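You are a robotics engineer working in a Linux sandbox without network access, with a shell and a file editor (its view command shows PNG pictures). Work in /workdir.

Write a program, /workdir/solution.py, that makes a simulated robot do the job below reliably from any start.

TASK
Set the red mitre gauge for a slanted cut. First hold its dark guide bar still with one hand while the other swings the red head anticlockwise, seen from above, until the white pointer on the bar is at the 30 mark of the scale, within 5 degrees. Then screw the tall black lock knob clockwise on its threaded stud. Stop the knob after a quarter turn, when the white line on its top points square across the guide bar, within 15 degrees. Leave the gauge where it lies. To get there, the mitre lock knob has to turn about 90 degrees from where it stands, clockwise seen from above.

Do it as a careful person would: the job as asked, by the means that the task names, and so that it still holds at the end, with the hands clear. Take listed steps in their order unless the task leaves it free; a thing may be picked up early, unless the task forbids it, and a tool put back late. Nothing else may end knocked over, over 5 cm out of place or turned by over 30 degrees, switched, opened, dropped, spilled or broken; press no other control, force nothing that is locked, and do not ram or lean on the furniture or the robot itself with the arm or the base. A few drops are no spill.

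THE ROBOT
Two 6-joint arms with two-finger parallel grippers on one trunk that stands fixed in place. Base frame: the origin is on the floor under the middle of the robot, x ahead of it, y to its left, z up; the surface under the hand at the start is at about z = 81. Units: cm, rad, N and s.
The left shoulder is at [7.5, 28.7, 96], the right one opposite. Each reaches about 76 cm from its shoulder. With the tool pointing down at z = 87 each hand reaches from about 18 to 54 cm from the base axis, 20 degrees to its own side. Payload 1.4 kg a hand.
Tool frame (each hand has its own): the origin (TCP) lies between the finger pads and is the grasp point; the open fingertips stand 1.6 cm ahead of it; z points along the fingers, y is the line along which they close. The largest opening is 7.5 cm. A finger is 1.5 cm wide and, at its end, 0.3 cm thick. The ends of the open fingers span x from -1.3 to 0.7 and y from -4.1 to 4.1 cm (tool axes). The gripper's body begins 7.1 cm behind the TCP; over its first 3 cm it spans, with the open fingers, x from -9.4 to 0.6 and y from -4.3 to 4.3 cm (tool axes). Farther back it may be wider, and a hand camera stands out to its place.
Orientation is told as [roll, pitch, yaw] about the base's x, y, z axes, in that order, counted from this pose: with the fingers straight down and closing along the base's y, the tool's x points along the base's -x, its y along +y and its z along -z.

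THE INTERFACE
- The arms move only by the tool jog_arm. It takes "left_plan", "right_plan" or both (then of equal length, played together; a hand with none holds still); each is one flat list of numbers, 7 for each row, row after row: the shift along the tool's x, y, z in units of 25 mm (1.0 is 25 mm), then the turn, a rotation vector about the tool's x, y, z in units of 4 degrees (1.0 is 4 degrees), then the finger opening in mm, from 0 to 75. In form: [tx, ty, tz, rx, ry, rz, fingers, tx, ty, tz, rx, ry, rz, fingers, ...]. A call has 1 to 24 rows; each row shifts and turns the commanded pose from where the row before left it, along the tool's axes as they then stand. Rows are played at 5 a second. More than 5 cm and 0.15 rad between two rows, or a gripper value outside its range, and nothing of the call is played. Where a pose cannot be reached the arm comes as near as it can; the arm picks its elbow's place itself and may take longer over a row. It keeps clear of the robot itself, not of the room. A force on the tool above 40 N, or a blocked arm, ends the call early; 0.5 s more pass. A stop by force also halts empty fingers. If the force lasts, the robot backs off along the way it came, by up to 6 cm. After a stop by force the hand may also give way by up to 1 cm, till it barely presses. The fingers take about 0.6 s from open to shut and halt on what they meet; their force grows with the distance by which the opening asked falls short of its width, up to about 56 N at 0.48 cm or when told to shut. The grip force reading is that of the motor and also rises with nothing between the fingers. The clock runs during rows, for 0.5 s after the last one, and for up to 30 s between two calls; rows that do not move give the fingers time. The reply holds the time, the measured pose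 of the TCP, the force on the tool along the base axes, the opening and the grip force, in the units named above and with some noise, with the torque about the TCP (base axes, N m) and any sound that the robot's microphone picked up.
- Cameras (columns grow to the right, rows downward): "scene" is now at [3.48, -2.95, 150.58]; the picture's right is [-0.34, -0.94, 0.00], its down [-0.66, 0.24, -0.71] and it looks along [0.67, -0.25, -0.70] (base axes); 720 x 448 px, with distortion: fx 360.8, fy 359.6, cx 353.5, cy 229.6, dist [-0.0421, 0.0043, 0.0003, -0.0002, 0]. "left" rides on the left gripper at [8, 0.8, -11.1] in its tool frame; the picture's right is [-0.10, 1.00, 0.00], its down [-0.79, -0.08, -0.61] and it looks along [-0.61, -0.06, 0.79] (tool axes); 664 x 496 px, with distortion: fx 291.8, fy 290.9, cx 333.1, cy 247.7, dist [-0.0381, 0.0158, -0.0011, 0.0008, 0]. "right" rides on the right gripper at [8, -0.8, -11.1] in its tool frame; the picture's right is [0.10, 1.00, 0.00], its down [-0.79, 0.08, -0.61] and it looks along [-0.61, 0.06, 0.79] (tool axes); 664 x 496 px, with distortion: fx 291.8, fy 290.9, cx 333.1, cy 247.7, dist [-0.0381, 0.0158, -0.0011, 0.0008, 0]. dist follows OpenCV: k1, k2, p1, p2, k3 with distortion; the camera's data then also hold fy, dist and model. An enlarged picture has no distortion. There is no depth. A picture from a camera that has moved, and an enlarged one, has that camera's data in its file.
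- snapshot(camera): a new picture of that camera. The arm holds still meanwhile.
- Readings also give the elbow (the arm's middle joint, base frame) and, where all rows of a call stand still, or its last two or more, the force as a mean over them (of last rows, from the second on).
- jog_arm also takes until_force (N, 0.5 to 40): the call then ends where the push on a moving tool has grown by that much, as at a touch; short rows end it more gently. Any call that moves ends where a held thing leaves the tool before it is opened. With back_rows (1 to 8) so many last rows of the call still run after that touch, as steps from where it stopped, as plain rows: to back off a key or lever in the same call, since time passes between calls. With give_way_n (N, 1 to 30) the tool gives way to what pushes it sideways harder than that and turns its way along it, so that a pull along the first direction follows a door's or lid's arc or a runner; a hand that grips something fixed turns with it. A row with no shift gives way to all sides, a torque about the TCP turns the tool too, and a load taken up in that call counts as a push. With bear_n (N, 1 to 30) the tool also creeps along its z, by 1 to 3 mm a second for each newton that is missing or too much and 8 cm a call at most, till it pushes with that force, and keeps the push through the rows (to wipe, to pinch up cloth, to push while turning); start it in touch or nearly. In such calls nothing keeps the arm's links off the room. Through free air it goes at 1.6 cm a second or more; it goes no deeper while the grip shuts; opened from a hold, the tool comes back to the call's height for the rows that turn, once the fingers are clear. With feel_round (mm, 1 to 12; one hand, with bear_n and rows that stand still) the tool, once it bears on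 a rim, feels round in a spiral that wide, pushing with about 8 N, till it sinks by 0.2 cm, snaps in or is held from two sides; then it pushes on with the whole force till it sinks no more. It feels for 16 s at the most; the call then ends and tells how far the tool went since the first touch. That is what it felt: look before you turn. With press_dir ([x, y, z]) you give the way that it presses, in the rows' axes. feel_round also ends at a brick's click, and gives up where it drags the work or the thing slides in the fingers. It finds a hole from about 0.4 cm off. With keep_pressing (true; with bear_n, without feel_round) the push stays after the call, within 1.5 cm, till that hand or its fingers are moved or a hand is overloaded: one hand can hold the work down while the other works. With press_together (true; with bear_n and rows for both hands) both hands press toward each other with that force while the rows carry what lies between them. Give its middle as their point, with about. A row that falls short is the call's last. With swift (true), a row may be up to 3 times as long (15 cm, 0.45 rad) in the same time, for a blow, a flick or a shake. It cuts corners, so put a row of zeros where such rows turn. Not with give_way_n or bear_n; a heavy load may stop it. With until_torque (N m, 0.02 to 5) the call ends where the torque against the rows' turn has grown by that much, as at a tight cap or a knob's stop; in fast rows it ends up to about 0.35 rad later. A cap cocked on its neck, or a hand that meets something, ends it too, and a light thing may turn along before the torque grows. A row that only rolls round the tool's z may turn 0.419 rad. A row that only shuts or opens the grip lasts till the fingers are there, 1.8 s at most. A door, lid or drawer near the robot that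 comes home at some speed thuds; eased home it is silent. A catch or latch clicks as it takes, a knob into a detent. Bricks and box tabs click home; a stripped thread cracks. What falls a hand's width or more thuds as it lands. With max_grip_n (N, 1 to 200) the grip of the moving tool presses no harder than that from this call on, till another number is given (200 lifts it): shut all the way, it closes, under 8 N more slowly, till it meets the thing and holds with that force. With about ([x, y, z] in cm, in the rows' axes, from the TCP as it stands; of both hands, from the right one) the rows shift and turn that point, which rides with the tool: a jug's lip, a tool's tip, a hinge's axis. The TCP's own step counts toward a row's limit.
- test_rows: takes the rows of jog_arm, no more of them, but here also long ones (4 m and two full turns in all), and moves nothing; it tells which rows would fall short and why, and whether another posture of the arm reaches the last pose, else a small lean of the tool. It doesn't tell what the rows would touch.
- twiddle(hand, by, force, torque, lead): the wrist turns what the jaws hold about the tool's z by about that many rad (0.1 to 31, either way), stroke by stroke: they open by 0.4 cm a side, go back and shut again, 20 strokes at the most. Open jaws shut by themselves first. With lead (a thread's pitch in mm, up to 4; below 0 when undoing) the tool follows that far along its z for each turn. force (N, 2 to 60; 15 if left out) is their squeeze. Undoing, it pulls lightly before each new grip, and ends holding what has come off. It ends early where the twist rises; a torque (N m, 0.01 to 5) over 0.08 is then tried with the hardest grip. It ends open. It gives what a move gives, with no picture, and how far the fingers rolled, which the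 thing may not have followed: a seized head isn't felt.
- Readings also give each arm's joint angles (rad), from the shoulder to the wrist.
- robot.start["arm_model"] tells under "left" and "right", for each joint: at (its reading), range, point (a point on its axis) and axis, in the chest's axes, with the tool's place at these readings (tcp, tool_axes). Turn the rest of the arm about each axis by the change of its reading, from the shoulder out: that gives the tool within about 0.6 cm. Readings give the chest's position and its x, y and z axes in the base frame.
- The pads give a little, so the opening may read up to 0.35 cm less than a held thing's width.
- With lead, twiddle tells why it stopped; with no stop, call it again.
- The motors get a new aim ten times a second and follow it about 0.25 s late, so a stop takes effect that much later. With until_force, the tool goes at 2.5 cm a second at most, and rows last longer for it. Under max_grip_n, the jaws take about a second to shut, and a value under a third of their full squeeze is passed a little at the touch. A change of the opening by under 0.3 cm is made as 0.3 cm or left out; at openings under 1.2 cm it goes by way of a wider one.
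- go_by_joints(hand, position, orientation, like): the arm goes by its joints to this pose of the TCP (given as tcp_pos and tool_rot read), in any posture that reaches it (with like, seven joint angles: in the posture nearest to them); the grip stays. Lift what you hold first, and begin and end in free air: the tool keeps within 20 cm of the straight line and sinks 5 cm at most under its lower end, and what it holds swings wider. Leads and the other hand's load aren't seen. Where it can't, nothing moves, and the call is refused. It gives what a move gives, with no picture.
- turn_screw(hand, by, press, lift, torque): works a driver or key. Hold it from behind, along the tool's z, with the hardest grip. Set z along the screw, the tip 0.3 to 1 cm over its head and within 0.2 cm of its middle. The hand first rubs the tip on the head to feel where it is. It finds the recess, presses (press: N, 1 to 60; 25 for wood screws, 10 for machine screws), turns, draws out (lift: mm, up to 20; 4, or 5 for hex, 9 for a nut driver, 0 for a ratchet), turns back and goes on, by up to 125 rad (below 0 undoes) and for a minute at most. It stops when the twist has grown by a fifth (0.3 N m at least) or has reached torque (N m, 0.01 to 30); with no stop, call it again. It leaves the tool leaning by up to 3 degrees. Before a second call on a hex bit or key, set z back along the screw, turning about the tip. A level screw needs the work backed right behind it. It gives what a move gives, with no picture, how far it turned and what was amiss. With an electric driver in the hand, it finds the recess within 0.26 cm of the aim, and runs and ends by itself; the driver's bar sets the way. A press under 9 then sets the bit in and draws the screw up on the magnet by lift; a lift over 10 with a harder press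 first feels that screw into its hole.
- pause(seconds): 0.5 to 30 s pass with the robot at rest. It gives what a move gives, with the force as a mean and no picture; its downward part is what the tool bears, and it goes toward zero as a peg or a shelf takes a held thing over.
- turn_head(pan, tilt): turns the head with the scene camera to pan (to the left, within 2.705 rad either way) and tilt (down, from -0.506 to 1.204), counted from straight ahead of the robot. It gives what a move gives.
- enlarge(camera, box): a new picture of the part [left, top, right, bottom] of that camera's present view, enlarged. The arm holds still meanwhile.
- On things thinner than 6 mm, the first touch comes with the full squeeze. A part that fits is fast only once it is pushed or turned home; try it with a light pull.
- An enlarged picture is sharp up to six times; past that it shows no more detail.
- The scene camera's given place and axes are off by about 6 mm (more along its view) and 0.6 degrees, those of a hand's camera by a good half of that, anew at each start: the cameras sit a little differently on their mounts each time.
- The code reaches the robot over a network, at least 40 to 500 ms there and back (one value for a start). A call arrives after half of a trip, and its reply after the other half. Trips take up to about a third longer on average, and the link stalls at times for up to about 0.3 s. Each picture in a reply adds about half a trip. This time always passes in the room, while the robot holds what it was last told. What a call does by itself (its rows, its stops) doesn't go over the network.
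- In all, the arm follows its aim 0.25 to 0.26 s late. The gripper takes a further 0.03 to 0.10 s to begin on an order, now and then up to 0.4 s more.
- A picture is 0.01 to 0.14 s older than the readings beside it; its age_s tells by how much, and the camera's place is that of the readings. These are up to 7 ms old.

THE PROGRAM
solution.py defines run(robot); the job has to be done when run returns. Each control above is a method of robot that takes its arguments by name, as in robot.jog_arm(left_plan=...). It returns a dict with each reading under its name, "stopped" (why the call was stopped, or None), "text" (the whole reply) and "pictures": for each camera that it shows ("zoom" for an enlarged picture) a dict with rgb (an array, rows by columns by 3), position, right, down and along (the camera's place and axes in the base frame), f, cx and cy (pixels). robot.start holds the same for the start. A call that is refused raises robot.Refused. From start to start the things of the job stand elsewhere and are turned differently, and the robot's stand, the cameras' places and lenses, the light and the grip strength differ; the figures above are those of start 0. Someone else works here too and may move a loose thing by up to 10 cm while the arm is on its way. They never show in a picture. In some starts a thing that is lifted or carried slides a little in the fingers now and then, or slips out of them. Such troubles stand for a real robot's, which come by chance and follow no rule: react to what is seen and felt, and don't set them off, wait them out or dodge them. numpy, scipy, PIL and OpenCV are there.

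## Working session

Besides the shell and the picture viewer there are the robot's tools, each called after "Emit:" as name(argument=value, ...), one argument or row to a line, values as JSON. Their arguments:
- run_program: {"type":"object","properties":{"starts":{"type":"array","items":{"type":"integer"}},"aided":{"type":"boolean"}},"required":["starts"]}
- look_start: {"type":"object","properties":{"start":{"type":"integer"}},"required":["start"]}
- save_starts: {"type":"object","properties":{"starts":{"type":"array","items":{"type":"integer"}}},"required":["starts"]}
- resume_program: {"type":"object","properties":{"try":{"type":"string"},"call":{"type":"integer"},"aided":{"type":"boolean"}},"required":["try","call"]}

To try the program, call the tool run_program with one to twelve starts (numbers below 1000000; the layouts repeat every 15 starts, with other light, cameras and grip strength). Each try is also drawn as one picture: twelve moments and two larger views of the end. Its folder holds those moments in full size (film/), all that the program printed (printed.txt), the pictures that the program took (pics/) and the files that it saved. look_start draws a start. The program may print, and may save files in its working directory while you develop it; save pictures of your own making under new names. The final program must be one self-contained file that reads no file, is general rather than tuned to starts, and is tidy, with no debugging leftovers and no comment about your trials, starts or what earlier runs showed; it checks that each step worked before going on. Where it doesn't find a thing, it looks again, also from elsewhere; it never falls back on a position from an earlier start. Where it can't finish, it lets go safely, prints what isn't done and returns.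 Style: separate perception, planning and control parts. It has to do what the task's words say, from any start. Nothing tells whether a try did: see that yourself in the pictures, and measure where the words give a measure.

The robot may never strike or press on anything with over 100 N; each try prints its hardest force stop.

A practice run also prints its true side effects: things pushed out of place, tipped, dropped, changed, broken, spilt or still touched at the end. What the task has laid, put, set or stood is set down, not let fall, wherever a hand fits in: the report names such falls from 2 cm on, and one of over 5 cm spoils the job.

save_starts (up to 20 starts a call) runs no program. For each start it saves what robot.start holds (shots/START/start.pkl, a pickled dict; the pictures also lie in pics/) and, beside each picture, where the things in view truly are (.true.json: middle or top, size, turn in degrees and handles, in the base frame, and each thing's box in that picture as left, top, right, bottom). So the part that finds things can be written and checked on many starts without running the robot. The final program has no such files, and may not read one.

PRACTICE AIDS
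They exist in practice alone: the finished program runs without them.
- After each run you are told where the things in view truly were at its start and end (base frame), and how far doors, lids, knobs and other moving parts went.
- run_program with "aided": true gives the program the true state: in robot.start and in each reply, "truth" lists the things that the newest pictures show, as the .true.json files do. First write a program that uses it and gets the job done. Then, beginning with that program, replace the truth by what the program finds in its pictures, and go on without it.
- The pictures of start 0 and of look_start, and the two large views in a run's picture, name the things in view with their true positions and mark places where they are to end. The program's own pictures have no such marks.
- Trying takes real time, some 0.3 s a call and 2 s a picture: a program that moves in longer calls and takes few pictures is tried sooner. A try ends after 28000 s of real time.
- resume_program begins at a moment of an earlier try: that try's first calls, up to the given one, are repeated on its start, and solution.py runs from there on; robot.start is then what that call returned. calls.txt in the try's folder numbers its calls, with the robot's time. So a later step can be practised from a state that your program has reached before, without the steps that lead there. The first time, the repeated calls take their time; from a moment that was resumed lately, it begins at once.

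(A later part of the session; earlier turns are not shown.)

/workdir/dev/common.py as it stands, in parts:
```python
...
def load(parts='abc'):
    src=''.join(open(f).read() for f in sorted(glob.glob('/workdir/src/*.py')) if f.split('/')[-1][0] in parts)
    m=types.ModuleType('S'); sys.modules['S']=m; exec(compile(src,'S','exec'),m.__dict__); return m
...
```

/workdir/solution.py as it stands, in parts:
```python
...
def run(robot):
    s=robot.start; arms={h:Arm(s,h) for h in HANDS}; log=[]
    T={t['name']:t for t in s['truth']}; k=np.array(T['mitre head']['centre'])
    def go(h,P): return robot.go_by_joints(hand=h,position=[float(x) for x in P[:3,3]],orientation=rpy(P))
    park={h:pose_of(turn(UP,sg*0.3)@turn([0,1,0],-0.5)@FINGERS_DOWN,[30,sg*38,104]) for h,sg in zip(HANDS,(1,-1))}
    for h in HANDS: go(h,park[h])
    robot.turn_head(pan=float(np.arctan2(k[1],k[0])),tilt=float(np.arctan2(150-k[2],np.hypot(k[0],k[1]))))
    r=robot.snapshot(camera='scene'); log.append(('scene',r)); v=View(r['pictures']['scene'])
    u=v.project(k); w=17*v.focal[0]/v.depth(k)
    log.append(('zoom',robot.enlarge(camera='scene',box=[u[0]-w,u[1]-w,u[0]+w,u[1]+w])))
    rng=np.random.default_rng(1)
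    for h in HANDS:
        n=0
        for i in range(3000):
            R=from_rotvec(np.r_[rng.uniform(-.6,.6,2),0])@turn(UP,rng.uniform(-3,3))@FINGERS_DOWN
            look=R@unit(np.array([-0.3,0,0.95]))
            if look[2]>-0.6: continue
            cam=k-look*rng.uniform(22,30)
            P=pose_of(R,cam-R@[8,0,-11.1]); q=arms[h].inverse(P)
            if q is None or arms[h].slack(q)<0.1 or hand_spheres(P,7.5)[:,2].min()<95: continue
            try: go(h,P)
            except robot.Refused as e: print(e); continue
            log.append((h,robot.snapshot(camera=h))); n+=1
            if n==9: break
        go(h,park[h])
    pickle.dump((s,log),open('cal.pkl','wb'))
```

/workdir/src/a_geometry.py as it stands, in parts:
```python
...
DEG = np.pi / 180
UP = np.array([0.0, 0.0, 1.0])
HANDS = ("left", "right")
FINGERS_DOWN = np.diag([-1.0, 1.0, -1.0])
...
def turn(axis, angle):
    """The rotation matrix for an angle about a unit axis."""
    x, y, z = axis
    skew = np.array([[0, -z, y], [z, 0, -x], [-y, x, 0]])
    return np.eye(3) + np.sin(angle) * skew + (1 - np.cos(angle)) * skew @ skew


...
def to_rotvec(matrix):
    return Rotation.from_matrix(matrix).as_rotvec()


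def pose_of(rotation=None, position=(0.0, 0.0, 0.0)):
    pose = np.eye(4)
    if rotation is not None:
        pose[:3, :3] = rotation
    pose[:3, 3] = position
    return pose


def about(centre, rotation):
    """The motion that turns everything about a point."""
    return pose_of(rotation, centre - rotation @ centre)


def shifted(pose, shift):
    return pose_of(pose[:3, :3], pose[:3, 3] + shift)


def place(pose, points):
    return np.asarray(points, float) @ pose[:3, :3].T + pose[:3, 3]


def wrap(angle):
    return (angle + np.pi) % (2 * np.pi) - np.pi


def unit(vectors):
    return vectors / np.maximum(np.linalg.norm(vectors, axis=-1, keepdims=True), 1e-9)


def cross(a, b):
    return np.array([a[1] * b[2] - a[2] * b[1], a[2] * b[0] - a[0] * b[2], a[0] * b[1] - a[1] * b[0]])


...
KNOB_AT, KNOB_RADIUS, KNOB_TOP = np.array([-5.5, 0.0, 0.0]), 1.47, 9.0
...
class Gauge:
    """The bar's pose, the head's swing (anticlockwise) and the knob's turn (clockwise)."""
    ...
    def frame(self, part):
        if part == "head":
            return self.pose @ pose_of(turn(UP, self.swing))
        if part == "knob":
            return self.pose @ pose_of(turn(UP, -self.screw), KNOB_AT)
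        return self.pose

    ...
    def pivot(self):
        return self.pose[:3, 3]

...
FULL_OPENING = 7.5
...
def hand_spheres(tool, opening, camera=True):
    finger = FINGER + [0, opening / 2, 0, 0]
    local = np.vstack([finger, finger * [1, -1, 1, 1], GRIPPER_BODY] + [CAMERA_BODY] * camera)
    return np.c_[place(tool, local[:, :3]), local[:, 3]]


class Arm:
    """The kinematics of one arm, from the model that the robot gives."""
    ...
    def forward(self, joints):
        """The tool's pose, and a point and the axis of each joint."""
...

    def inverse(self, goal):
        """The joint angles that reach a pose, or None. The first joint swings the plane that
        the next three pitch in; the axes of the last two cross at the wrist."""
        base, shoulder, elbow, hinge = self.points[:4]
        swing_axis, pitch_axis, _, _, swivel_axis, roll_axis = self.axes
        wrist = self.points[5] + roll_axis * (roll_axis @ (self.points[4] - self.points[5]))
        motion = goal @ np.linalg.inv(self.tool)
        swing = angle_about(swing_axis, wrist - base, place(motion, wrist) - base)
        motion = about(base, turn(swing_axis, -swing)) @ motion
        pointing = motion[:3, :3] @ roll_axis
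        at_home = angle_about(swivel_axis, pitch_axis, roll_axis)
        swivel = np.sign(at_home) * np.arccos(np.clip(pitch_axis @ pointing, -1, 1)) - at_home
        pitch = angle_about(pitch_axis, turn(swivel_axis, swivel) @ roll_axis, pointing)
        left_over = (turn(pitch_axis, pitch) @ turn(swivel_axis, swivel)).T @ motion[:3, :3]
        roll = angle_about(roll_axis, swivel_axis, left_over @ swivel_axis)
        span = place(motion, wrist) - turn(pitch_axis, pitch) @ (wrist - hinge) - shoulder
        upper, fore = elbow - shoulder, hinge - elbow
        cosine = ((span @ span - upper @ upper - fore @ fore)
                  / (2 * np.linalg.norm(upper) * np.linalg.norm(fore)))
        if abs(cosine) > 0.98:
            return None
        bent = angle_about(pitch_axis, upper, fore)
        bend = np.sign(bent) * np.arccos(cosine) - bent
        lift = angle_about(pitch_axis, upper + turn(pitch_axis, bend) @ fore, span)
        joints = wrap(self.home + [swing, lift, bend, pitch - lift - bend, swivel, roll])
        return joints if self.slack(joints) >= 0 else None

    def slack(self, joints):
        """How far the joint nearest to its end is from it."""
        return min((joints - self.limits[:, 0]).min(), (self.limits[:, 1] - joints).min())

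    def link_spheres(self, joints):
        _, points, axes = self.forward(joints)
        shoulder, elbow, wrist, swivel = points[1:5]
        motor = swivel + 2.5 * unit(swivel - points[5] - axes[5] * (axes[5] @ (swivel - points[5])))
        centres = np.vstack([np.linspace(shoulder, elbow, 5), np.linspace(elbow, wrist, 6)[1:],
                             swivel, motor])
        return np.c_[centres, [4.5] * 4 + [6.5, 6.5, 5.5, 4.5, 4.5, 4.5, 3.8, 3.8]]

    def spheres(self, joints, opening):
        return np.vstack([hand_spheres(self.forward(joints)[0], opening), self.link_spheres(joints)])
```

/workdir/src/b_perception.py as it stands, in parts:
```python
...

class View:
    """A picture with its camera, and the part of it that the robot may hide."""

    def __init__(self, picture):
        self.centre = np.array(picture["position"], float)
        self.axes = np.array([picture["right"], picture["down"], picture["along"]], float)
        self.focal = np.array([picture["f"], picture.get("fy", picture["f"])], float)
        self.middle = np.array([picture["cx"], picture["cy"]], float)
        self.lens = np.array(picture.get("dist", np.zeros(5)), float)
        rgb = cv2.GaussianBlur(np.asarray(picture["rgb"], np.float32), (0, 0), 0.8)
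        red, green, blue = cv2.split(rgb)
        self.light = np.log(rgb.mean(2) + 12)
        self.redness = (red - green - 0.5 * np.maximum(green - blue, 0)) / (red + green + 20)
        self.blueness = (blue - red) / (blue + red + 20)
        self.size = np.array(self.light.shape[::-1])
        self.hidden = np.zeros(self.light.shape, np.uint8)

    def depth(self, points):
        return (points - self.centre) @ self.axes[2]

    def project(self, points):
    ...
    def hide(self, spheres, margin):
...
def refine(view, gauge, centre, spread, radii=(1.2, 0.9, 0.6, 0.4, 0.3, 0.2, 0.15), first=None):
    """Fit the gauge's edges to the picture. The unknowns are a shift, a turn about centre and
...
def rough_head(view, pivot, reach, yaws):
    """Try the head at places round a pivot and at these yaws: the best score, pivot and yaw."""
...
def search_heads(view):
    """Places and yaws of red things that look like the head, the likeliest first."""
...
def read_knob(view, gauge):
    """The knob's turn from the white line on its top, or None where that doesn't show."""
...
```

View /workdir/dev/a.png

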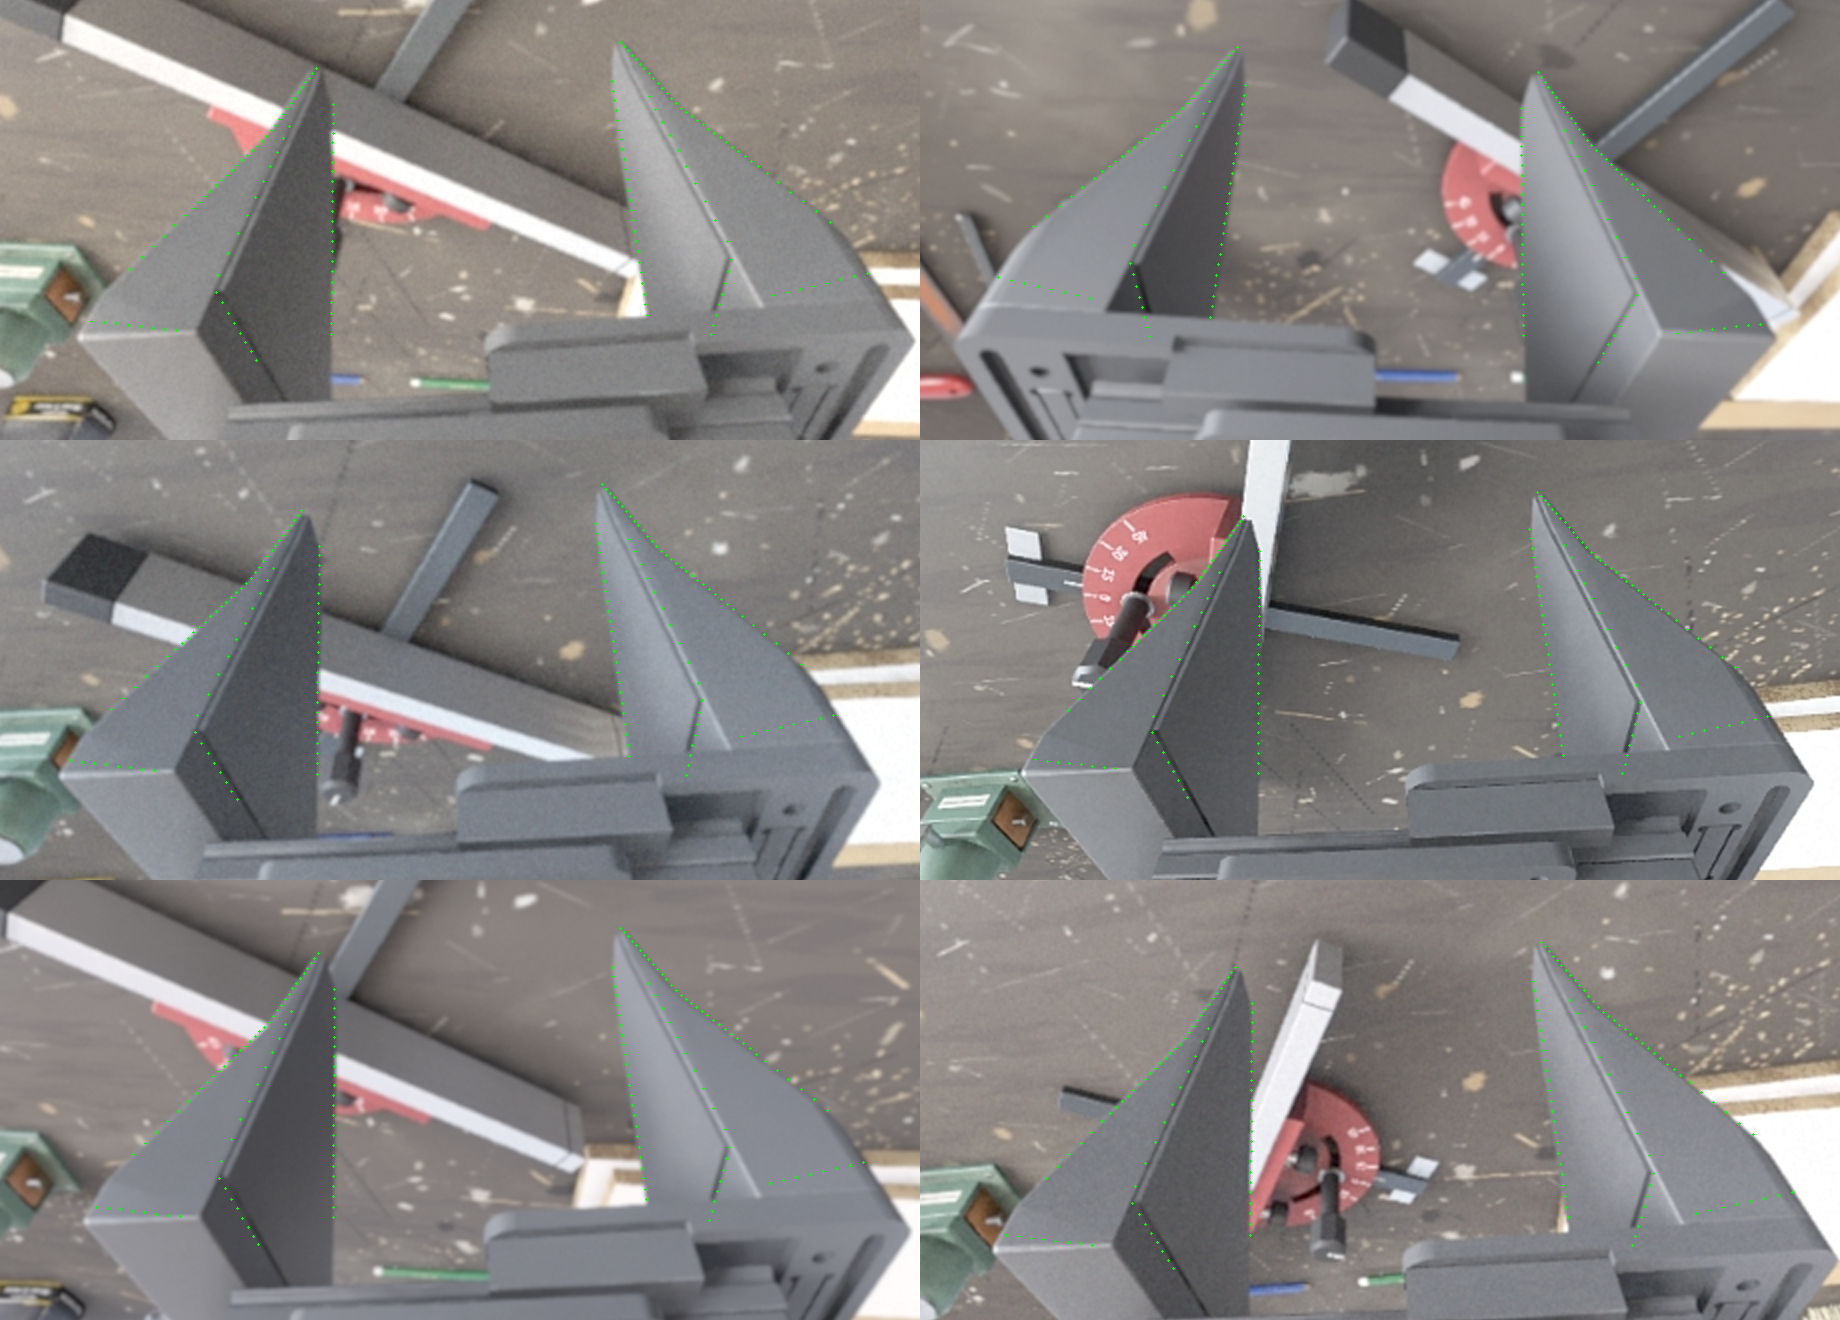

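```bash
cd /workdir; python3 - <<'E'
s=open('src/a_geometry.py').read()
s=s.replace('''    def inverse(self, goal):
        """The joint angles that reach a pose, or None. The first joint swings the plane that
        the next three pitch in; the axes of the last two cross at the wrist."""''','''    def inverse(self, goal):
        """The joint angles that reach a pose, in their ranges or not, or None. The first joint
        swings the plane that the next three pitch in; the last two axes cross at the wrist."""''')
s=s.replace('''        joints = wrap(self.home + [swing, lift, bend, pitch - lift - bend, swivel, roll])
        return joints if self.slack(joints) >= 0 else None
''','''        return wrap(self.home + [swing, lift, bend, pitch - lift - bend, swivel, roll])
''').replace("abs(cosine) > 0.98","abs(cosine) > 0.999")
a=s.index("    def spheres(self, joints, opening):")
s=s[:a]+'''
class TrueArm:
    """An arm with what is known of its errors: an offset on each joint's reading and a shift,
    kept by a Kalman filter that the hand's camera feeds."""

    def __init__(self, start, hand):
        self.model = Arm(start, hand)
        self.offsets, self.shift = np.zeros(6), np.zeros(3)
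        self.covariance = np.diag(np.r_[np.array([1.2, 2, 3, 4, 3, 4]) * DEG, 1, 1, 1] ** 2)
        self.last_seen = self.model.home

    def tool(self, joints):
        return shifted(self.model.forward(joints + self.offsets)[0], self.shift)

    def reach(self, goal, slack=0.0):
        """The joint readings at which the tool truly has this pose, or None."""
        joints = self.model.inverse(shifted(goal, -self.shift))
        if joints is None or self.model.slack(joints - self.offsets) < slack:
            return None
        return joints - self.offsets

    def spheres(self, joints, opening):
        links = self.model.link_spheres(joints + self.offsets) + np.r_[self.shift, 0]
        return np.vstack([hand_spheres(self.tool(joints), opening), links])

    def learn(self, joints, seen, noise):
        """Take in a pose at which the tool was seen, with the covariance of that sighting."""
        travel = min(np.linalg.norm(joints - self.last_seen), 1.5)
        self.covariance += np.diag(np.r_[[0.15 * DEG + 0.5 * DEG * travel] * 6,
                                         [0.15 + 0.15 * travel] * 3] ** 2)
        self.last_seen = joints
        tool, points, axes = self.model.forward(joints + self.offsets)
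        slope = np.block([[np.cross(axes, tool[:3, 3] - points).T, np.eye(3)],
                          [axes.T, np.zeros((3, 3))]])
        miss = np.r_[seen[:3, 3] - tool[:3, 3] - self.shift, to_rotvec(seen[:3, :3] @ tool[:3, :3].T)]
        gain = self.covariance @ slope.T @ np.linalg.inv(slope @ self.covariance @ slope.T + noise)
        change = gain @ miss
        self.offsets, self.shift = self.offsets + change[:6], self.shift + change[6:]
        self.covariance = (np.eye(9) - gain @ slope) @ self.covariance


'''
open('src/a_geometry.py','w').write(s)

s=open('src/b_perception.py').read()
s=s.replace('''    def __init__(self, picture):
        self.centre = np.array(picture["position"], float)
        self.axes = np.array([picture["right"], picture["down"], picture["along"]], float)
''','''    def __init__(self, picture, camera=None):
        camera = camera_pose(picture) if camera is None else camera
        self.centre, self.axes = camera[:3, 3], camera[:3, :3].T
''').replace('''class View:''','''def camera_pose(picture):
    axes = np.array([picture["right"], picture["down"], picture["along"]], float).T
    return pose_of(Rotation.from_matrix(axes).as_matrix(), picture["position"])


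class View:''')
s+='''# The edges of a fully open finger that its camera sees, in the tool frame.
FINGER_EDGES = [((0.88, 3.75, 1.3), (0.52, 4.57, -1.16), 14), ((0.52, 4.57, -1.16), (0.59, 5.42, -3.41), 14),
                ((0.59, 5.42, -3.41), (0.65, 6.0, -4.98), 6), ((-0.29, 3.67, 1.48), (-4.51, 3.93, -3.02), 24),
                ((0.79, 3.91, -0.87), (0.87, 4.1, -5.52), 10), ((0.87, 4.1, -5.52), (-1.54, 4.16, -5.47), 8)]


def true_mount(pictures, mount):
    """A hand camera's pose in the tool frame, corrected by where the open fingers show."""
    points = np.vstack([np.linspace(a, b, 2 * n + 1)[1::2] for a, b, n in FINGER_EDGES])
    ahead = points + np.vstack([[0.01 * np.subtract(b, a)] * n for a, b, n in FINGER_EDGES])
    points, ahead = (np.vstack([side, side * [1, -1, 1]]) for side in (points, ahead))
    views = [View(picture, mount) for picture in pictures]
    along = unit(views[0].project(ahead) - views[0].project(points))
    normal = 1.2 * np.c_[-along[:, 1], along[:, 0]]

    def rise(image, pixels):
        return sum(View.read(image, pixels + normal + k * along)
                   - View.read(image, pixels - normal + k * along) for k in (-2, 0, 2)) / 3

    shift = np.zeros(3)
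    for half, count in ((1.2, 17), (0.2, 11)):
        shifts = shift + np.array(list(product(np.linspace(-half, half, count), repeat=3)))
        pixels = views[0].project(points - shifts[:, None])
        edge = np.array([np.hypot(rise(view.light, pixels) / 0.12, rise(view.blueness, pixels) / 0.035)
                         for view in views])
        shift = shifts[((edge / (1 + edge)).mean((0, 2)) - 0.02 * (shifts ** 2).sum(1)).argmax()]
    return shifted(mount, shift)


'''
open('src/b_perception.py','w').write(s)
E
cat > src/d_control.py <<'E'
# ======================================================================================
# Control
# ======================================================================================

class Unfinished(Exception):
    """The job cannot go on."""


class Rig:
    """The robot with its newest readings, and moves in terms of where the tools truly are."""
    FAST, SLOW = (3.0, 0.12), (0.6, 0.04)   # cm and rad in one row

    def __init__(self, robot):
        self.robot, self.readings = robot, robot.start
        self.arms = {hand: TrueArm(robot.start, hand) for hand in HANDS}
        self.aims = {hand: self.read_pose(hand) for hand in HANDS}
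        self.grips = dict.fromkeys(HANDS, FULL_OPENING)
        self.mounts = {hand: np.linalg.inv(self.read_pose(hand)) @ camera_pose(robot.start["pictures"][hand])
                       for hand in HANDS}

    def call(self, name, **arguments):
        reply = getattr(self.robot, name)(**arguments)
        if "left_tcp_pos" in reply:
            self.readings = reply
        return reply

    def read_pose(self, hand):
        rotation = Rotation.from_euler("xyz", self.readings[hand + "_tool_rot"]).as_matrix()
        return pose_of(rotation @ FINGERS_DOWN, self.readings[hand + "_tcp_pos"])

    def joints(self, hand):
        read = np.array(self.readings[hand + "_joint angles"])[Arm.MOVING]
        solved = self.arms[hand].model.inverse(self.read_pose(hand))
        return solved if solved is not None and np.abs(solved - read).max() < 0.1 else read

    def tool(self, hand):
        return self.arms[hand].tool(self.joints(hand))

    def gap(self, hand):
        return self.readings[hand + "_finger_gap"]

    def spheres(self, hand):
        return self.arms[hand].spheres(self.joints(hand), self.gap(hand))

    def play(self, hand, aims, **options):
        """Send poses as rows. Returns why the arm was stopped, or None."""
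        for first in range(0, len(aims), 24):
            plan = []
            for aim in aims[first:first + 24]:
                step = np.linalg.inv(self.aims[hand]) @ aim
                plan += [*(step[:3, 3] / 2.5), *(to_rotvec(step[:3, :3]) / (4 * DEG)), 10 * self.grips[hand]]
                self.aims[hand] = aim
            reply = self.call("jog_arm", **{hand + "_plan": [round(float(x), 5) for x in plan]}, **options)
            if reply["stopped"]:
                self.aims[hand] = self.read_pose(hand)
                return reply["stopped"]
        return None

    def rows_through(self, hand, waypoints, pace):
        """Poses that lead through joint angles, evenly in the joints and within the pace."""
        model = self.arms[hand].model
        joints = model.inverse(self.aims[hand])
        joints = self.joints(hand) if joints is None else joints
        aims = []
        for goal in waypoints:
            poses = [model.forward(q)[0] for q in np.linspace(joints, goal, 9)]
            steps = [np.linalg.inv(a) @ b for a, b in zip(poses, poses[1:])]
            longest = max(max(np.linalg.norm(step[:3, 3]) / pace[0],
                              np.linalg.norm(to_rotvec(step[:3, :3])) / pace[1]) for step in steps)
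            count = max(1, int(np.ceil(8 * longest)))
            aims += [model.forward(q)[0] for q in np.linspace(joints, goal, count + 1)[1:]]
            joints = goal
        return aims

    def follow(self, hand, waypoints, pace, **options):
        return self.play(hand, self.rows_through(hand, waypoints, pace), **options)

    def set_grip(self, hand, opening, **options):
        self.grips[hand] = opening
        self.play(hand, [self.aims[hand]] * 3, **options)
        return self.gap(hand)


E
cat > dev/exp1.py <<'E'
import pickle
np.set_printoptions(precision=2,suppress=True,linewidth=200)
def run(robot):
    rig=Rig(robot); s=robot.start
    def show(n,h):
        r=rig.readings; lag=rig.read_pose(h)[:3,3]-rig.aims[h][:3,3]; lr=np.degrees(to_rotvec(rig.read_pose(h)[:3,:3]@rig.aims[h][:3,:3].T))
        print(n,h[0],r['stopped'],'lag',lag,lr.round(1),'F',r[h+'_ft_force'],'T',r[h+'_wrist_torque'],'gap',r[h+'_finger_gap'],r[h+'_grip_force'],[k for k in r if 'sound' in k or 'hear' in k])
    def go(h,P,pace=Rig.FAST,**o):
        Ps=P if isinstance(P,list) else [P]
        return rig.follow(h,[rig.arms[h].reach(p) for p in Ps],pace,**o)
    def line(h,P,pace=Rig.SLOW,**o):
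        T=rig.tool(h); d=P[:3,3]-T[:3,3]; n=max(1,int(np.linalg.norm(d)/1.5))
        return go(h,[shifted(P,-d*(1-k/n)) for k in range(1,n+1)],pace,**o)
    park={h:pose_of(turn(UP,sg*0.3)@turn([0,1,0],-0.5)@FINGERS_DOWN,[30,sg*38,104]) for h,sg in zip(HANDS,(1,-1))}
    for h in HANDS:
        go(h,park[h]); show('park',h)
        m=true_mount([s['pictures'][h],robot.snapshot(camera=h)['pictures'][h]],rig.mounts[h]); print('mount',m[:3,3]-rig.mounts[h][:3,3]); rig.mounts[h]=m
        print('fk-read',rig.arms[h].model.forward(np.array(rig.readings[h+'_joint angles'])[Arm.MOVING])[0][:3,3]-rig.read_pose(h)[:3,3])
    rig.call('turn_head',pan=0.,tilt=0.98)
    v=View(robot.snapshot(camera='scene')['pictures']['scene']); H=search_heads(v); g=Gauge(pose_of(turn(UP,H[0][2]),H[0][1]))
    def scene(g,tag):
        u=v.project(g.pivot+2*UP); w=16*v.focal[0]/v.depth(g.pivot)
        z=View(robot.enlarge(camera='scene',box=[u[0]-w,u[1]-w,u[0]+w,u[1]+w])['pictures']['zoom'])
        for h in HANDS: z.hide(rig.spheres(h),1.0)
        best=max((refine(z,replace(g,swing=g.swing+d*DEG),g.pivot,[5,5,.8,.01,.01,.3,.3]) for d in (-8,0,8)),key=lambda f:f.matched if f else 0); k=read_knob(z,best.gauge)
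        g=Gauge(pose_of(turn(UP,best.gauge.yaw),best.gauge.pivot),best.gauge.swing,g.screw if k is None else k)
        print(tag,g.pivot,np.degrees([g.yaw,g.swing,g.screw]),k is not None,best.matched,best.on_bar,round(best.share,2)); return g
    g=scene(g,'first')
    def handlook(h,g):
        T=rig.tool(h); z=View(robot.snapshot(camera=h)['pictures'][h],T@rig.mounts[h]); z.hide(hand_spheres(T,rig.gap(h),False)[:-4],0.2)
        o='left' if h=='right' else 'right'; z.hide(rig.spheres(o),1.0)
        sc,p2,y2=rough_head(z,g.pivot,3.6,g.yaw+g.swing+np.arange(-8,9,2)*DEG)
        m=about(g.pivot,turn(UP,y2-g.yaw-g.swing)); c=T[:3,3]
        fs=[refine(z,g,c,[2,2,2,.08,.08,.1,.01],first=f) for f in (None,np.r_[place(m,c)-c+p2-g.pivot,0,0,y2-g.yaw-g.swing,0])]
        f=max(fs,key=lambda f:f.matched if f else 0)
        seen=g.pose@np.linalg.inv(f.gauge.pose)@T
        rig.arms[h].learn(rig.joints(h),seen,f.covariance[:6,:6]+np.diag([.05]*3+[.003]*3)**2)
        print('look',h,seen[:3,3]-T[:3,3],np.degrees(to_rotvec(seen[:3,:3]@T[:3,:3].T)),f.matched,round(f.share,2),np.sqrt(np.diag(f.covariance))[:3])
    def pinch(h,frame,yaw,at):
        c=[frame@pose_of(turn(UP,yaw+k)@FINGERS_DOWN,at) for k in (0,np.pi)]
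        return max(c,key=lambda P:-abs(rig.arms[h].reach(P,-9)[5]))
    H,W='left','right'
    P=pinch(H,g.pose,0,[13,0,1.7])
    go(H,shifted(P,13*UP)); handlook(H,g); rig.grips[H]=4.5; line(H,shifted(P,4*UP),Rig.FAST); handlook(H,g); line(H,shifted(P,1*UP)); show('above',H)
    for d in (0.5,0,-0.3,-0.6,-0.9):
        line(H,shifted(P,d*UP)); show(f'down {d} z={rig.tool(H)[2,3]-g.pivot[2]-1.6:.2f}',H)
    rig.set_grip(H,0); show('shut',H); g=scene(g,'held')
    P=pinch(W,g.frame('head'),np.pi/2,[1.05,7.2,4.6])
    go(W,shifted(P,10*UP)); handlook(W,g); rig.grips[W]=6; line(W,shifted(P,4*UP),Rig.FAST); handlook(W,g); line(W,P); show('at',W)
    rig.set_grip(W,0); show('shut',W)
    for k in range(6):
        go(W,about(g.pivot,turn(UP,(k+1)*5*DEG))@P,Rig.SLOW); show(f'swing{k}',W); show('     ',H)
    rig.set_grip(W,6); line(W,shifted(rig.tool(W),10*UP),Rig.FAST); go(W,park[W])
    g=scene(replace(g,swing=25*DEG),'swung')
    c=[g.frame('knob')@pose_of(turn(UP,(22.5+45*k)*DEG)@FINGERS_DOWN,[0,0,8.0]) for k in range(8)]
    P=min(c,key=lambda P:abs(rig.arms[W].reach(P,-9)[5]+0.8))
    rig.grips[W]=5.5; go(W,shifted(P,8*UP)); handlook(W,g); line(W,shifted(P,3.5*UP),Rig.FAST); handlook(W,g); line(W,P); show('at',W)
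    rig.set_grip(W,0); show('shut',W); kn=place(g.pose,KNOB_AT)
    for k in range(6):
        go(W,about(kn,turn(UP,-(k+1)*15*DEG))@P,Rig.SLOW); show(f'screw{k}',W); show('     ',H)
    rig.set_grip(W,5.5); line(W,shifted(rig.tool(W),8*UP),Rig.FAST); go(W,park[W])
    g=scene(g,'screwed')
    rig.set_grip(H,4.5); line(H,shifted(rig.tool(H),12*UP),Rig.FAST); go(H,park[H]); g=scene(g,'end')
E
cat src/a_*.py src/b_*.py src/d_*.py dev/exp1.py > solution.py
```

```text
(no output)
```

Emit:
run_program(
  starts=[13],
)

```text
start 13: the program crashed; ended at 64 s after 38 calls; force stops 0; side effects: mitre gauge is still touched; picture: runs/007_start13/film.png
truly, at the start (base frame, cm): mitre gauge middle [36.4, -12.2, 81.4], turned 130.0 degrees; mitre head middle [38.0, -14.2, 83.4], turned to 0.0 degrees (shut 0.0, open 45.0); mitre lock knob middle [40.5, -17.2, 87.0], turned to 0.0 degrees (shut 0.0, open 120.0); left fence knob middle [35.6, -17.0, 84.8], turned to 120.0 degrees (shut 0.0, open 120.0); mitre fence middle [35.9, -11.7, 84.4], slid to 0.0 (shut 0.0, open 5.0); right fence knob middle [41.1, -12.4, 84.8], turned to 120.0 degrees (shut 0.0, open 120.0); sharpener crank middle [50.9, -40.0, 89.7], turned to 0.0 degrees (shut 0.0, open 360.0); shavings drawer middle [57.0, -39.5, 82.8], slid to 0.0 (shut 0.0, open 4.0); pencil middle [30.0, 40.0, 81.4], turned -90.0 degrees
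truly, at the end (base frame, cm): mitre gauge middle [36.4, -12.2, 81.4], turned 129.0 degrees; mitre head middle [38.1, -14.2, 83.4], turned to 0.1 degrees (shut 0.0, open 45.0); mitre lock knob middle [40.6, -17.2, 87.0], turned to 0.0 degrees (shut 0.0, open 120.0); mitre fence middle [36.0, -11.6, 84.4], slid to 0.0 (shut 0.0, open 5.0); right fence knob middle [41.2, -12.3, 84.8], turned to 120.0 degrees (shut 0.0, open 120.0); left fence knob middle [35.7, -16.9, 84.8], turned to 120.0 degrees (shut 0.0, open 120.0); sharpener crank middle [50.9, -40.0, 89.7], turned to 0.0 degrees (shut 0.0, open 360.0); shavings drawer middle [57.0, -39.5, 82.8], slid to 0.0 (shut 0.0, open 4.0); pencil middle [75.0, -20.0, 81.4], turned -90.0 degrees; steel rod middle [64.0, -53.2, 81.5], turned -5.0 degrees; pencil middle [30.0, 40.0, 81.4], turned -90.0 degrees; steel flat bar middle [64.0, -59.0, 81.3], turned 2.0 degrees
truly, parts that move: mitre head turns from 0 (shut) to 45 (open) degrees: 0 at the start, 0 to 0.2 on the way, 0.1 at the end; mitre lock knob turns from 0 (shut) to 120 (open) degrees: 0 at the start, 0 to 0 on the way, 0 at the end; left fence knob turns from 0 (shut) to 120 (open) degrees: 120 at the start, 120 to 120 on the way, 120 at the end; mitre fence slides from 0 (shut) to 50 (open) mm: 0 at the start, 0 to 0 on the way, 0 at the end; right fence knob turns from 0 (shut) to 120 (open) degrees: 120 at the start, 120 to 120 on the way, 120 at the end; sharpener crank turns from 0 (shut) to 360 (open) degrees: 0 at the start, 0 to 0 on the way, 0 at the end; shavings drawer slides from 0 (shut) to 40 (open) mm: 0 at the start, 0 to 0 on the way, 0 at the end; blue tape hook slides from 0 (shut) to 40 (open) mm: -0 at the start, -0 to -0 on the way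, -0 at the end
2.53 -6.89  4.4 ] [  3.6  -7.3 -15.9] F [0.3, 0.4, 1.1] T [0.0, 0.0, -0.07] gap 0.0 39.7 []
      l None lag [ 0.2  -0.1   0.99] [-0.4 -0.4  0.1] F [-0.9, 2.1, 4.6] T [-0.06, 0.01, -0.02] gap 1.87 51.5 []
swing3 r None lag [ 2.39 -6.94  4.41] [  3.5  -7.4 -15.9] F [0.4, 1.2, 0.5] T [0.01, 0.03, -0.09] gap 0.0 38.9 []
      l None lag [ 0.2  -0.1   0.99] [-0.4 -0.4  0.1] F [0.1, 1.9, 3.2] T [-0.09, 0.09, -0.11] gap 1.87 51.1 []
swing4 r None lag [ 2.17 -7.08  4.43] [  3.6  -7.4 -15.8] F [-0.8, 0.5, 0.7] T [0.01, 0.03, -0.06] gap 0.0 39.3 []
      l None lag [ 0.2  -0.1   0.99] [-0.4 -0.4  0.1] F [-0.9, 0.9, 3.8] T [-0.05, 0.01, -0.04] gap 1.87 51.4 []
swing5 r None lag [ 2.01 -7.26  4.46] [  3.5  -7.3 -15.7] F [-1.7, 1.4, 0.4] T [-0.05, 0.06, -0.03] gap 0.0 39.1 []
      l None lag [ 0.2  -0.1   0.99] [-0.4 -0.5 -0. ] F [-1.4, 2.8, 4.2] T [-0.08, -0.04, -0.05] gap 1.87 51.1 []
swung [ 36.59 -13.65  80.81] [129.14  15.64  -2.  ] False 75 44 0.33
look right [2.78 1.44 0.63] [-0.15 -1.59 14.46] 212 0.53 [0.36 0.27 0.14]
Traceback (most recent call last):
  File "solution.py", line 756, in run
    rig.grips[W]=5.5; go(W,shifted(P,8*UP)); handlook(W,g); line(W,shifted(P,3.5*UP),Rig.FAST); handlook(W,g); line(W,P); show('at',W)
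                                                            ~~~~^^^^^^^^^^^^^^^^^^^^^^^^^^^^^^
  File "solution.py", line 712, in line
    return go(h,[shifted(P,-d*(1-k/n)) for k in range(1,n+1)],pace,**o)
  File "solution.py", line 709, in go
    return rig.follow(h,[rig.arms[h].reach(p) for p in Ps],pace,**o)
           ~~~~~~~~~~^^^^^^^^^^^^^^^^^^^^^^^^^^^^^^^^^^^^^^^^^^^^^^^
  File "solution.py", line 692, in follow
    return self.play(hand, self.rows_through(hand, waypoints, pace), **options)
                           ~~~~~~~~~~~~~~~~~^^^^^^^^^^^^^^^^^^^^^^^
  File "solution.py", line 682, in rows_through
    poses = [model.forward(q)[0] for q in np.linspace(joints, goal, 9)]
                                          ~~~~~~~~~~~^^^^^^^^^^^^^^^^^
TypeError: unsupported operand type(s) for -: 'NoneType' and 'float'
```

```bash
cd /workdir; head -30 runs/007_start13/printed.txt | cut -c1-200; cat runs/007_start13/calls.txt | tr '\n' ';' | cut -c1-1500
```

```text
park l None lag [ 0.1   0.03 -0.18] [-0.2  0.2  0.1] F [3.3, 1.5, 3.2] T [-0.07, 0.08, 0.0] gap 7.51 0.1 []
mount [-0.01  0.11 -0.55]
fk-read [ 0.02 -0.03  0.02]
park r None lag [-0.1   0.02 -0.03] [ 0.2  0.3 -0.3] F [-0.9, 1.6, -0.3] T [0.06, 0.06, -0.03] gap 7.51 0.0 []
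mount [ 0.38  0.15 -0.49]
fk-read [-0.    0.01  0.03]
first [ 36.76 -13.75  80.38] [129.36   0.13  -2.  ] True 464 118 0.85
look left [ 0.16  0.14 -0.63] [2.42 1.22 1.92] 328 0.83 [0.09 0.07 0.1 ]
look left [ 0.1   0.1  -0.02] [0.4  0.06 0.16] 182 0.76 [0.06 0.05 0.22]
above l None lag [ 0.22 -0.07  0.54] [-0.7 -0.5  0.2] F [-0.3, 0.7, 2.9] T [0.05, 0.02, 0.02] gap 4.49 0.1 []
down 0.5 z=1.12 l None lag [ 0.17 -0.11  0.53] [-0.6 -0.5  0.1] F [0.8, 0.9, 2.0] T [0.03, -0.01, -0.02] gap 4.49 0.0 []
down 0 z=0.63 l None lag [ 0.22 -0.14  0.54] [-0.7 -0.5  0.2] F [0.1, -0.3, 1.5] T [0.04, 0.02, 0.02] gap 4.49 0.1 []
down -0.3 z=0.42 l None lag [ 0.22 -0.15  0.63] [-0.7 -0.5  0.1] F [0.2, 0.4, 0.9] T [0.07, -0.01, 0.0] gap 4.49 0.1 []
down -0.6 z=0.21 l None lag [ 0.26 -0.08  0.72] [-0.6 -0.5  0.2] F [2.7, -4.4, 2.7] T [0.09, -0.05, 0.05] gap 4.49 0.0 []
down -0.9 z=0.18 l None lag [ 0.21 -0.11  0.99] [-0.6 -0.5  0.2] F [1.0, -0.8, 4.2] T [0.12, -0.03, 0.02] gap 4.49 0.0 []
shut l None lag [ 0.2  -0.1   0.99] [-0.4 -0.4  0.1] F [-1.5, 3.4, 3.2] T [-0.12, 0.01, -0.06] gap 1.87 50.5 []
held [ 36.91 -13.78  80.3 ] [128.86   0.26  -2.  ] False 180 34 0.84
look right [-0.16 -1.   -0.25] [-0.75 -0.14  2.57] 248 0.77 [0.16 0.16 0.19]
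look right [-0.12  0.02 -0.23] [ 0.46 -0.54 -0.56] 263 0.75 [0.16 0.12 0.17]
at r None lag [ 3.1  -6.83  4.63] [  3.9  -7.5 -15.6] F [0.3, -1.0, 1.3] T [0.02, 0.03, 0.06] gap 5.98 0.0 []
shut r None lag [ 3.   -6.78  4.42] [  3.6  -7.3 -15.3] F [-2.5, -1.5, 0.9] T [0.03, 0.0, 0.04] gap 0.0 39.0 []
swing0 r None lag [ 2.9  -6.67  4.41] [  3.7  -7.5 -16. ] F [1.1, 0.6, 1.4] T [-0.01, 0.09, -0.06] gap 0.0 39.4 []
      l None lag [ 0.2  -0.1   0.99] [-0.4 -0.4  0.1] F [-0.8, 1.8, 3.5] T [-0.07, 0.03, -0.04] gap 1.87 50.6 []
swing1 r None lag [ 2.67 -6.66  4.37] [  3.6  -7.3 -15.9] F [-0.5, 0.4, 0.4] T [0.0, -0.01, -0.02] gap 0.0 38.8 []
      l None lag [ 0.2  -0.1   0.99] [-0.4 -0.4  0.1] F [-0.6, 1.7, 3.5] T [-0.14, -0.01, -0.07] gap 1.87 50.7 []
swing2 r None lag [ 2.53 -6.89  4.4 ] [  3.6  -7.3 -15.9] F [0.3, 0.4, 1.1] T [0.0, 0.0, -0.07] gap 0.0 39.7 []
      l None lag [ 0.2  -0.1   0.99] [-0.4 -0.4  0.1] F [-0.9, 2.1, 4.6] T [-0.06, 0.01, -0.02] gap 1.87 51.5 []
swing3 r None lag [ 2.39 -6.94  4.41] [  3.5  -7.4 -15.9] F [0.4, 1.2, 0.5] T [0.01, 0.03, -0.09] gap 0.0 38.9 []
      l None lag [ 0.2  -0.1   0.99] [-0.4 -0.4  0.1] F [0.1, 1.9, 3.2] T [-0.09, 0.09, -0.11] gap 1.87 51.1 []
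swing4 r None lag [ 2.17 -7.08  4.43] [  3.6  -7.4 -15.8] F [-0.8, 0.5, 0.7] T [0.01, 0.03, -0.06] gap 0.0 39.3 []
1 3.9 s jog_arm;2 4.2 s snapshot;3 6.4 s jog_arm;4 6.6 s snapshot;5 8.7 s turn_head;6 8.9 s snapshot;7 10.9 s enlarge;8 16.1 s jog_arm;9 16.3 s snapshot;10 18.5 s jog_arm;11 18.7 s snapshot;12 20.8 s jog_arm;13 21.7 s jog_arm;14 22.8 s jog_arm;15 23.7 s jog_arm;16 24.6 s jog_arm;17 25.6 s jog_arm;18 27.4 s jog_arm;19 27.6 s enlarge;20 30.4 s jog_arm;21 30.6 s snapshot;22 33.1 s jog_arm;23 33.4 s snapshot;24 39.3 s jog_arm;25 41.5 s jog_arm;26 43.5 s jog_arm;27 44.8 s jog_arm;28 46.2 s jog_arm;29 47.6 s jog_arm;30 48.9 s jog_arm;31 50.3 s jog_arm;32 51.7 s jog_arm;33 53.4 s jog_arm;34 56.0 s jog_arm;35 59.0 s jog_arm;36 59.3 s enlarge;37 63.2 s jog_arm;38 63.5 s snapshot;
```

View /workdir/runs/007_start13/film.png

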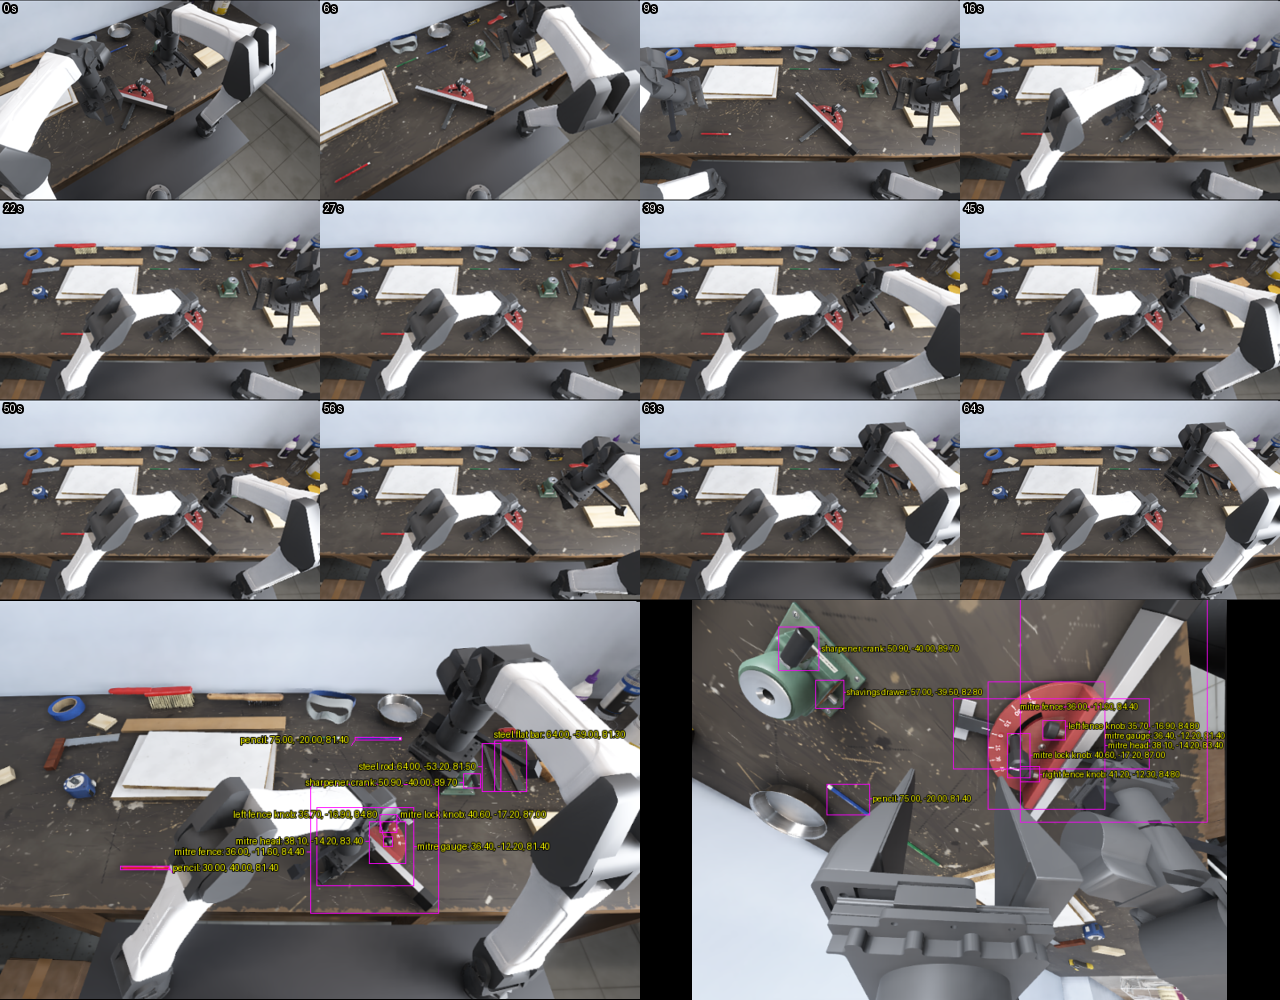

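```bash
cd /workdir; cat > dev/exp2.py <<'E'
import pickle
np.set_printoptions(precision=2,suppress=True,linewidth=200)
def clear(a,b):
    d=np.linalg.norm(a[:,None,:3]-b[None,:,:3],axis=2)-a[:,None,3]-b[None,:,3]; i,j=np.unravel_index(d.argmin(),d.shape); return round(d.min(),2),int(i-len(a)),int(j-len(b))
def run(robot):
    s=robot.start; print([k for k in s], s.get('text'))
    r=robot.pause(seconds=0.5)
    s0=pickle.load(open('/workdir/shots/13/start.pkl','rb'))
    class Fake: pass
    f=Fake(); f.start=s0; rig=Rig(f); rig.robot=robot; rig.readings=r; rig.aims={h:rig.read_pose(h) for h in HANDS}; rig.grips={'left':0,'right':6}
    print(rig.read_pose('left'),rig.read_pose('right'),clear(rig.spheres('left'),rig.spheres('right')))
    T=rig.read_pose('right')
    for d in ([0,0,-1],[-1,1,0],[0,1,0],[1,1,0],[-1,0,0]):
        t=robot.test_rows(right_plan=[*(T[:3,:3].T@unit(np.array(d,float))*0.2),0,0,0,60]*24); print(d,t['text'])
    for k in range(4):
        rig.play('right',[shifted(rig.aims['right'],[0,0.8*j,-0.3*j]) for j in (1,2,3)])
        print({k:v for k,v in rig.readings.items() if not k.startswith(('left_','right_','chest','text','head'))},rig.read_pose('right')[:3,3]-rig.aims['right'][:3,3],clear(rig.spheres('left'),rig.spheres('right')))
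        rig.aims['right']=rig.read_pose('right')
    print(rig.readings['text'][-400:])
E
cat src/a_*.py src/b_*.py src/d_*.py dev/exp2.py > solution.py
```

```text
(no output)
```

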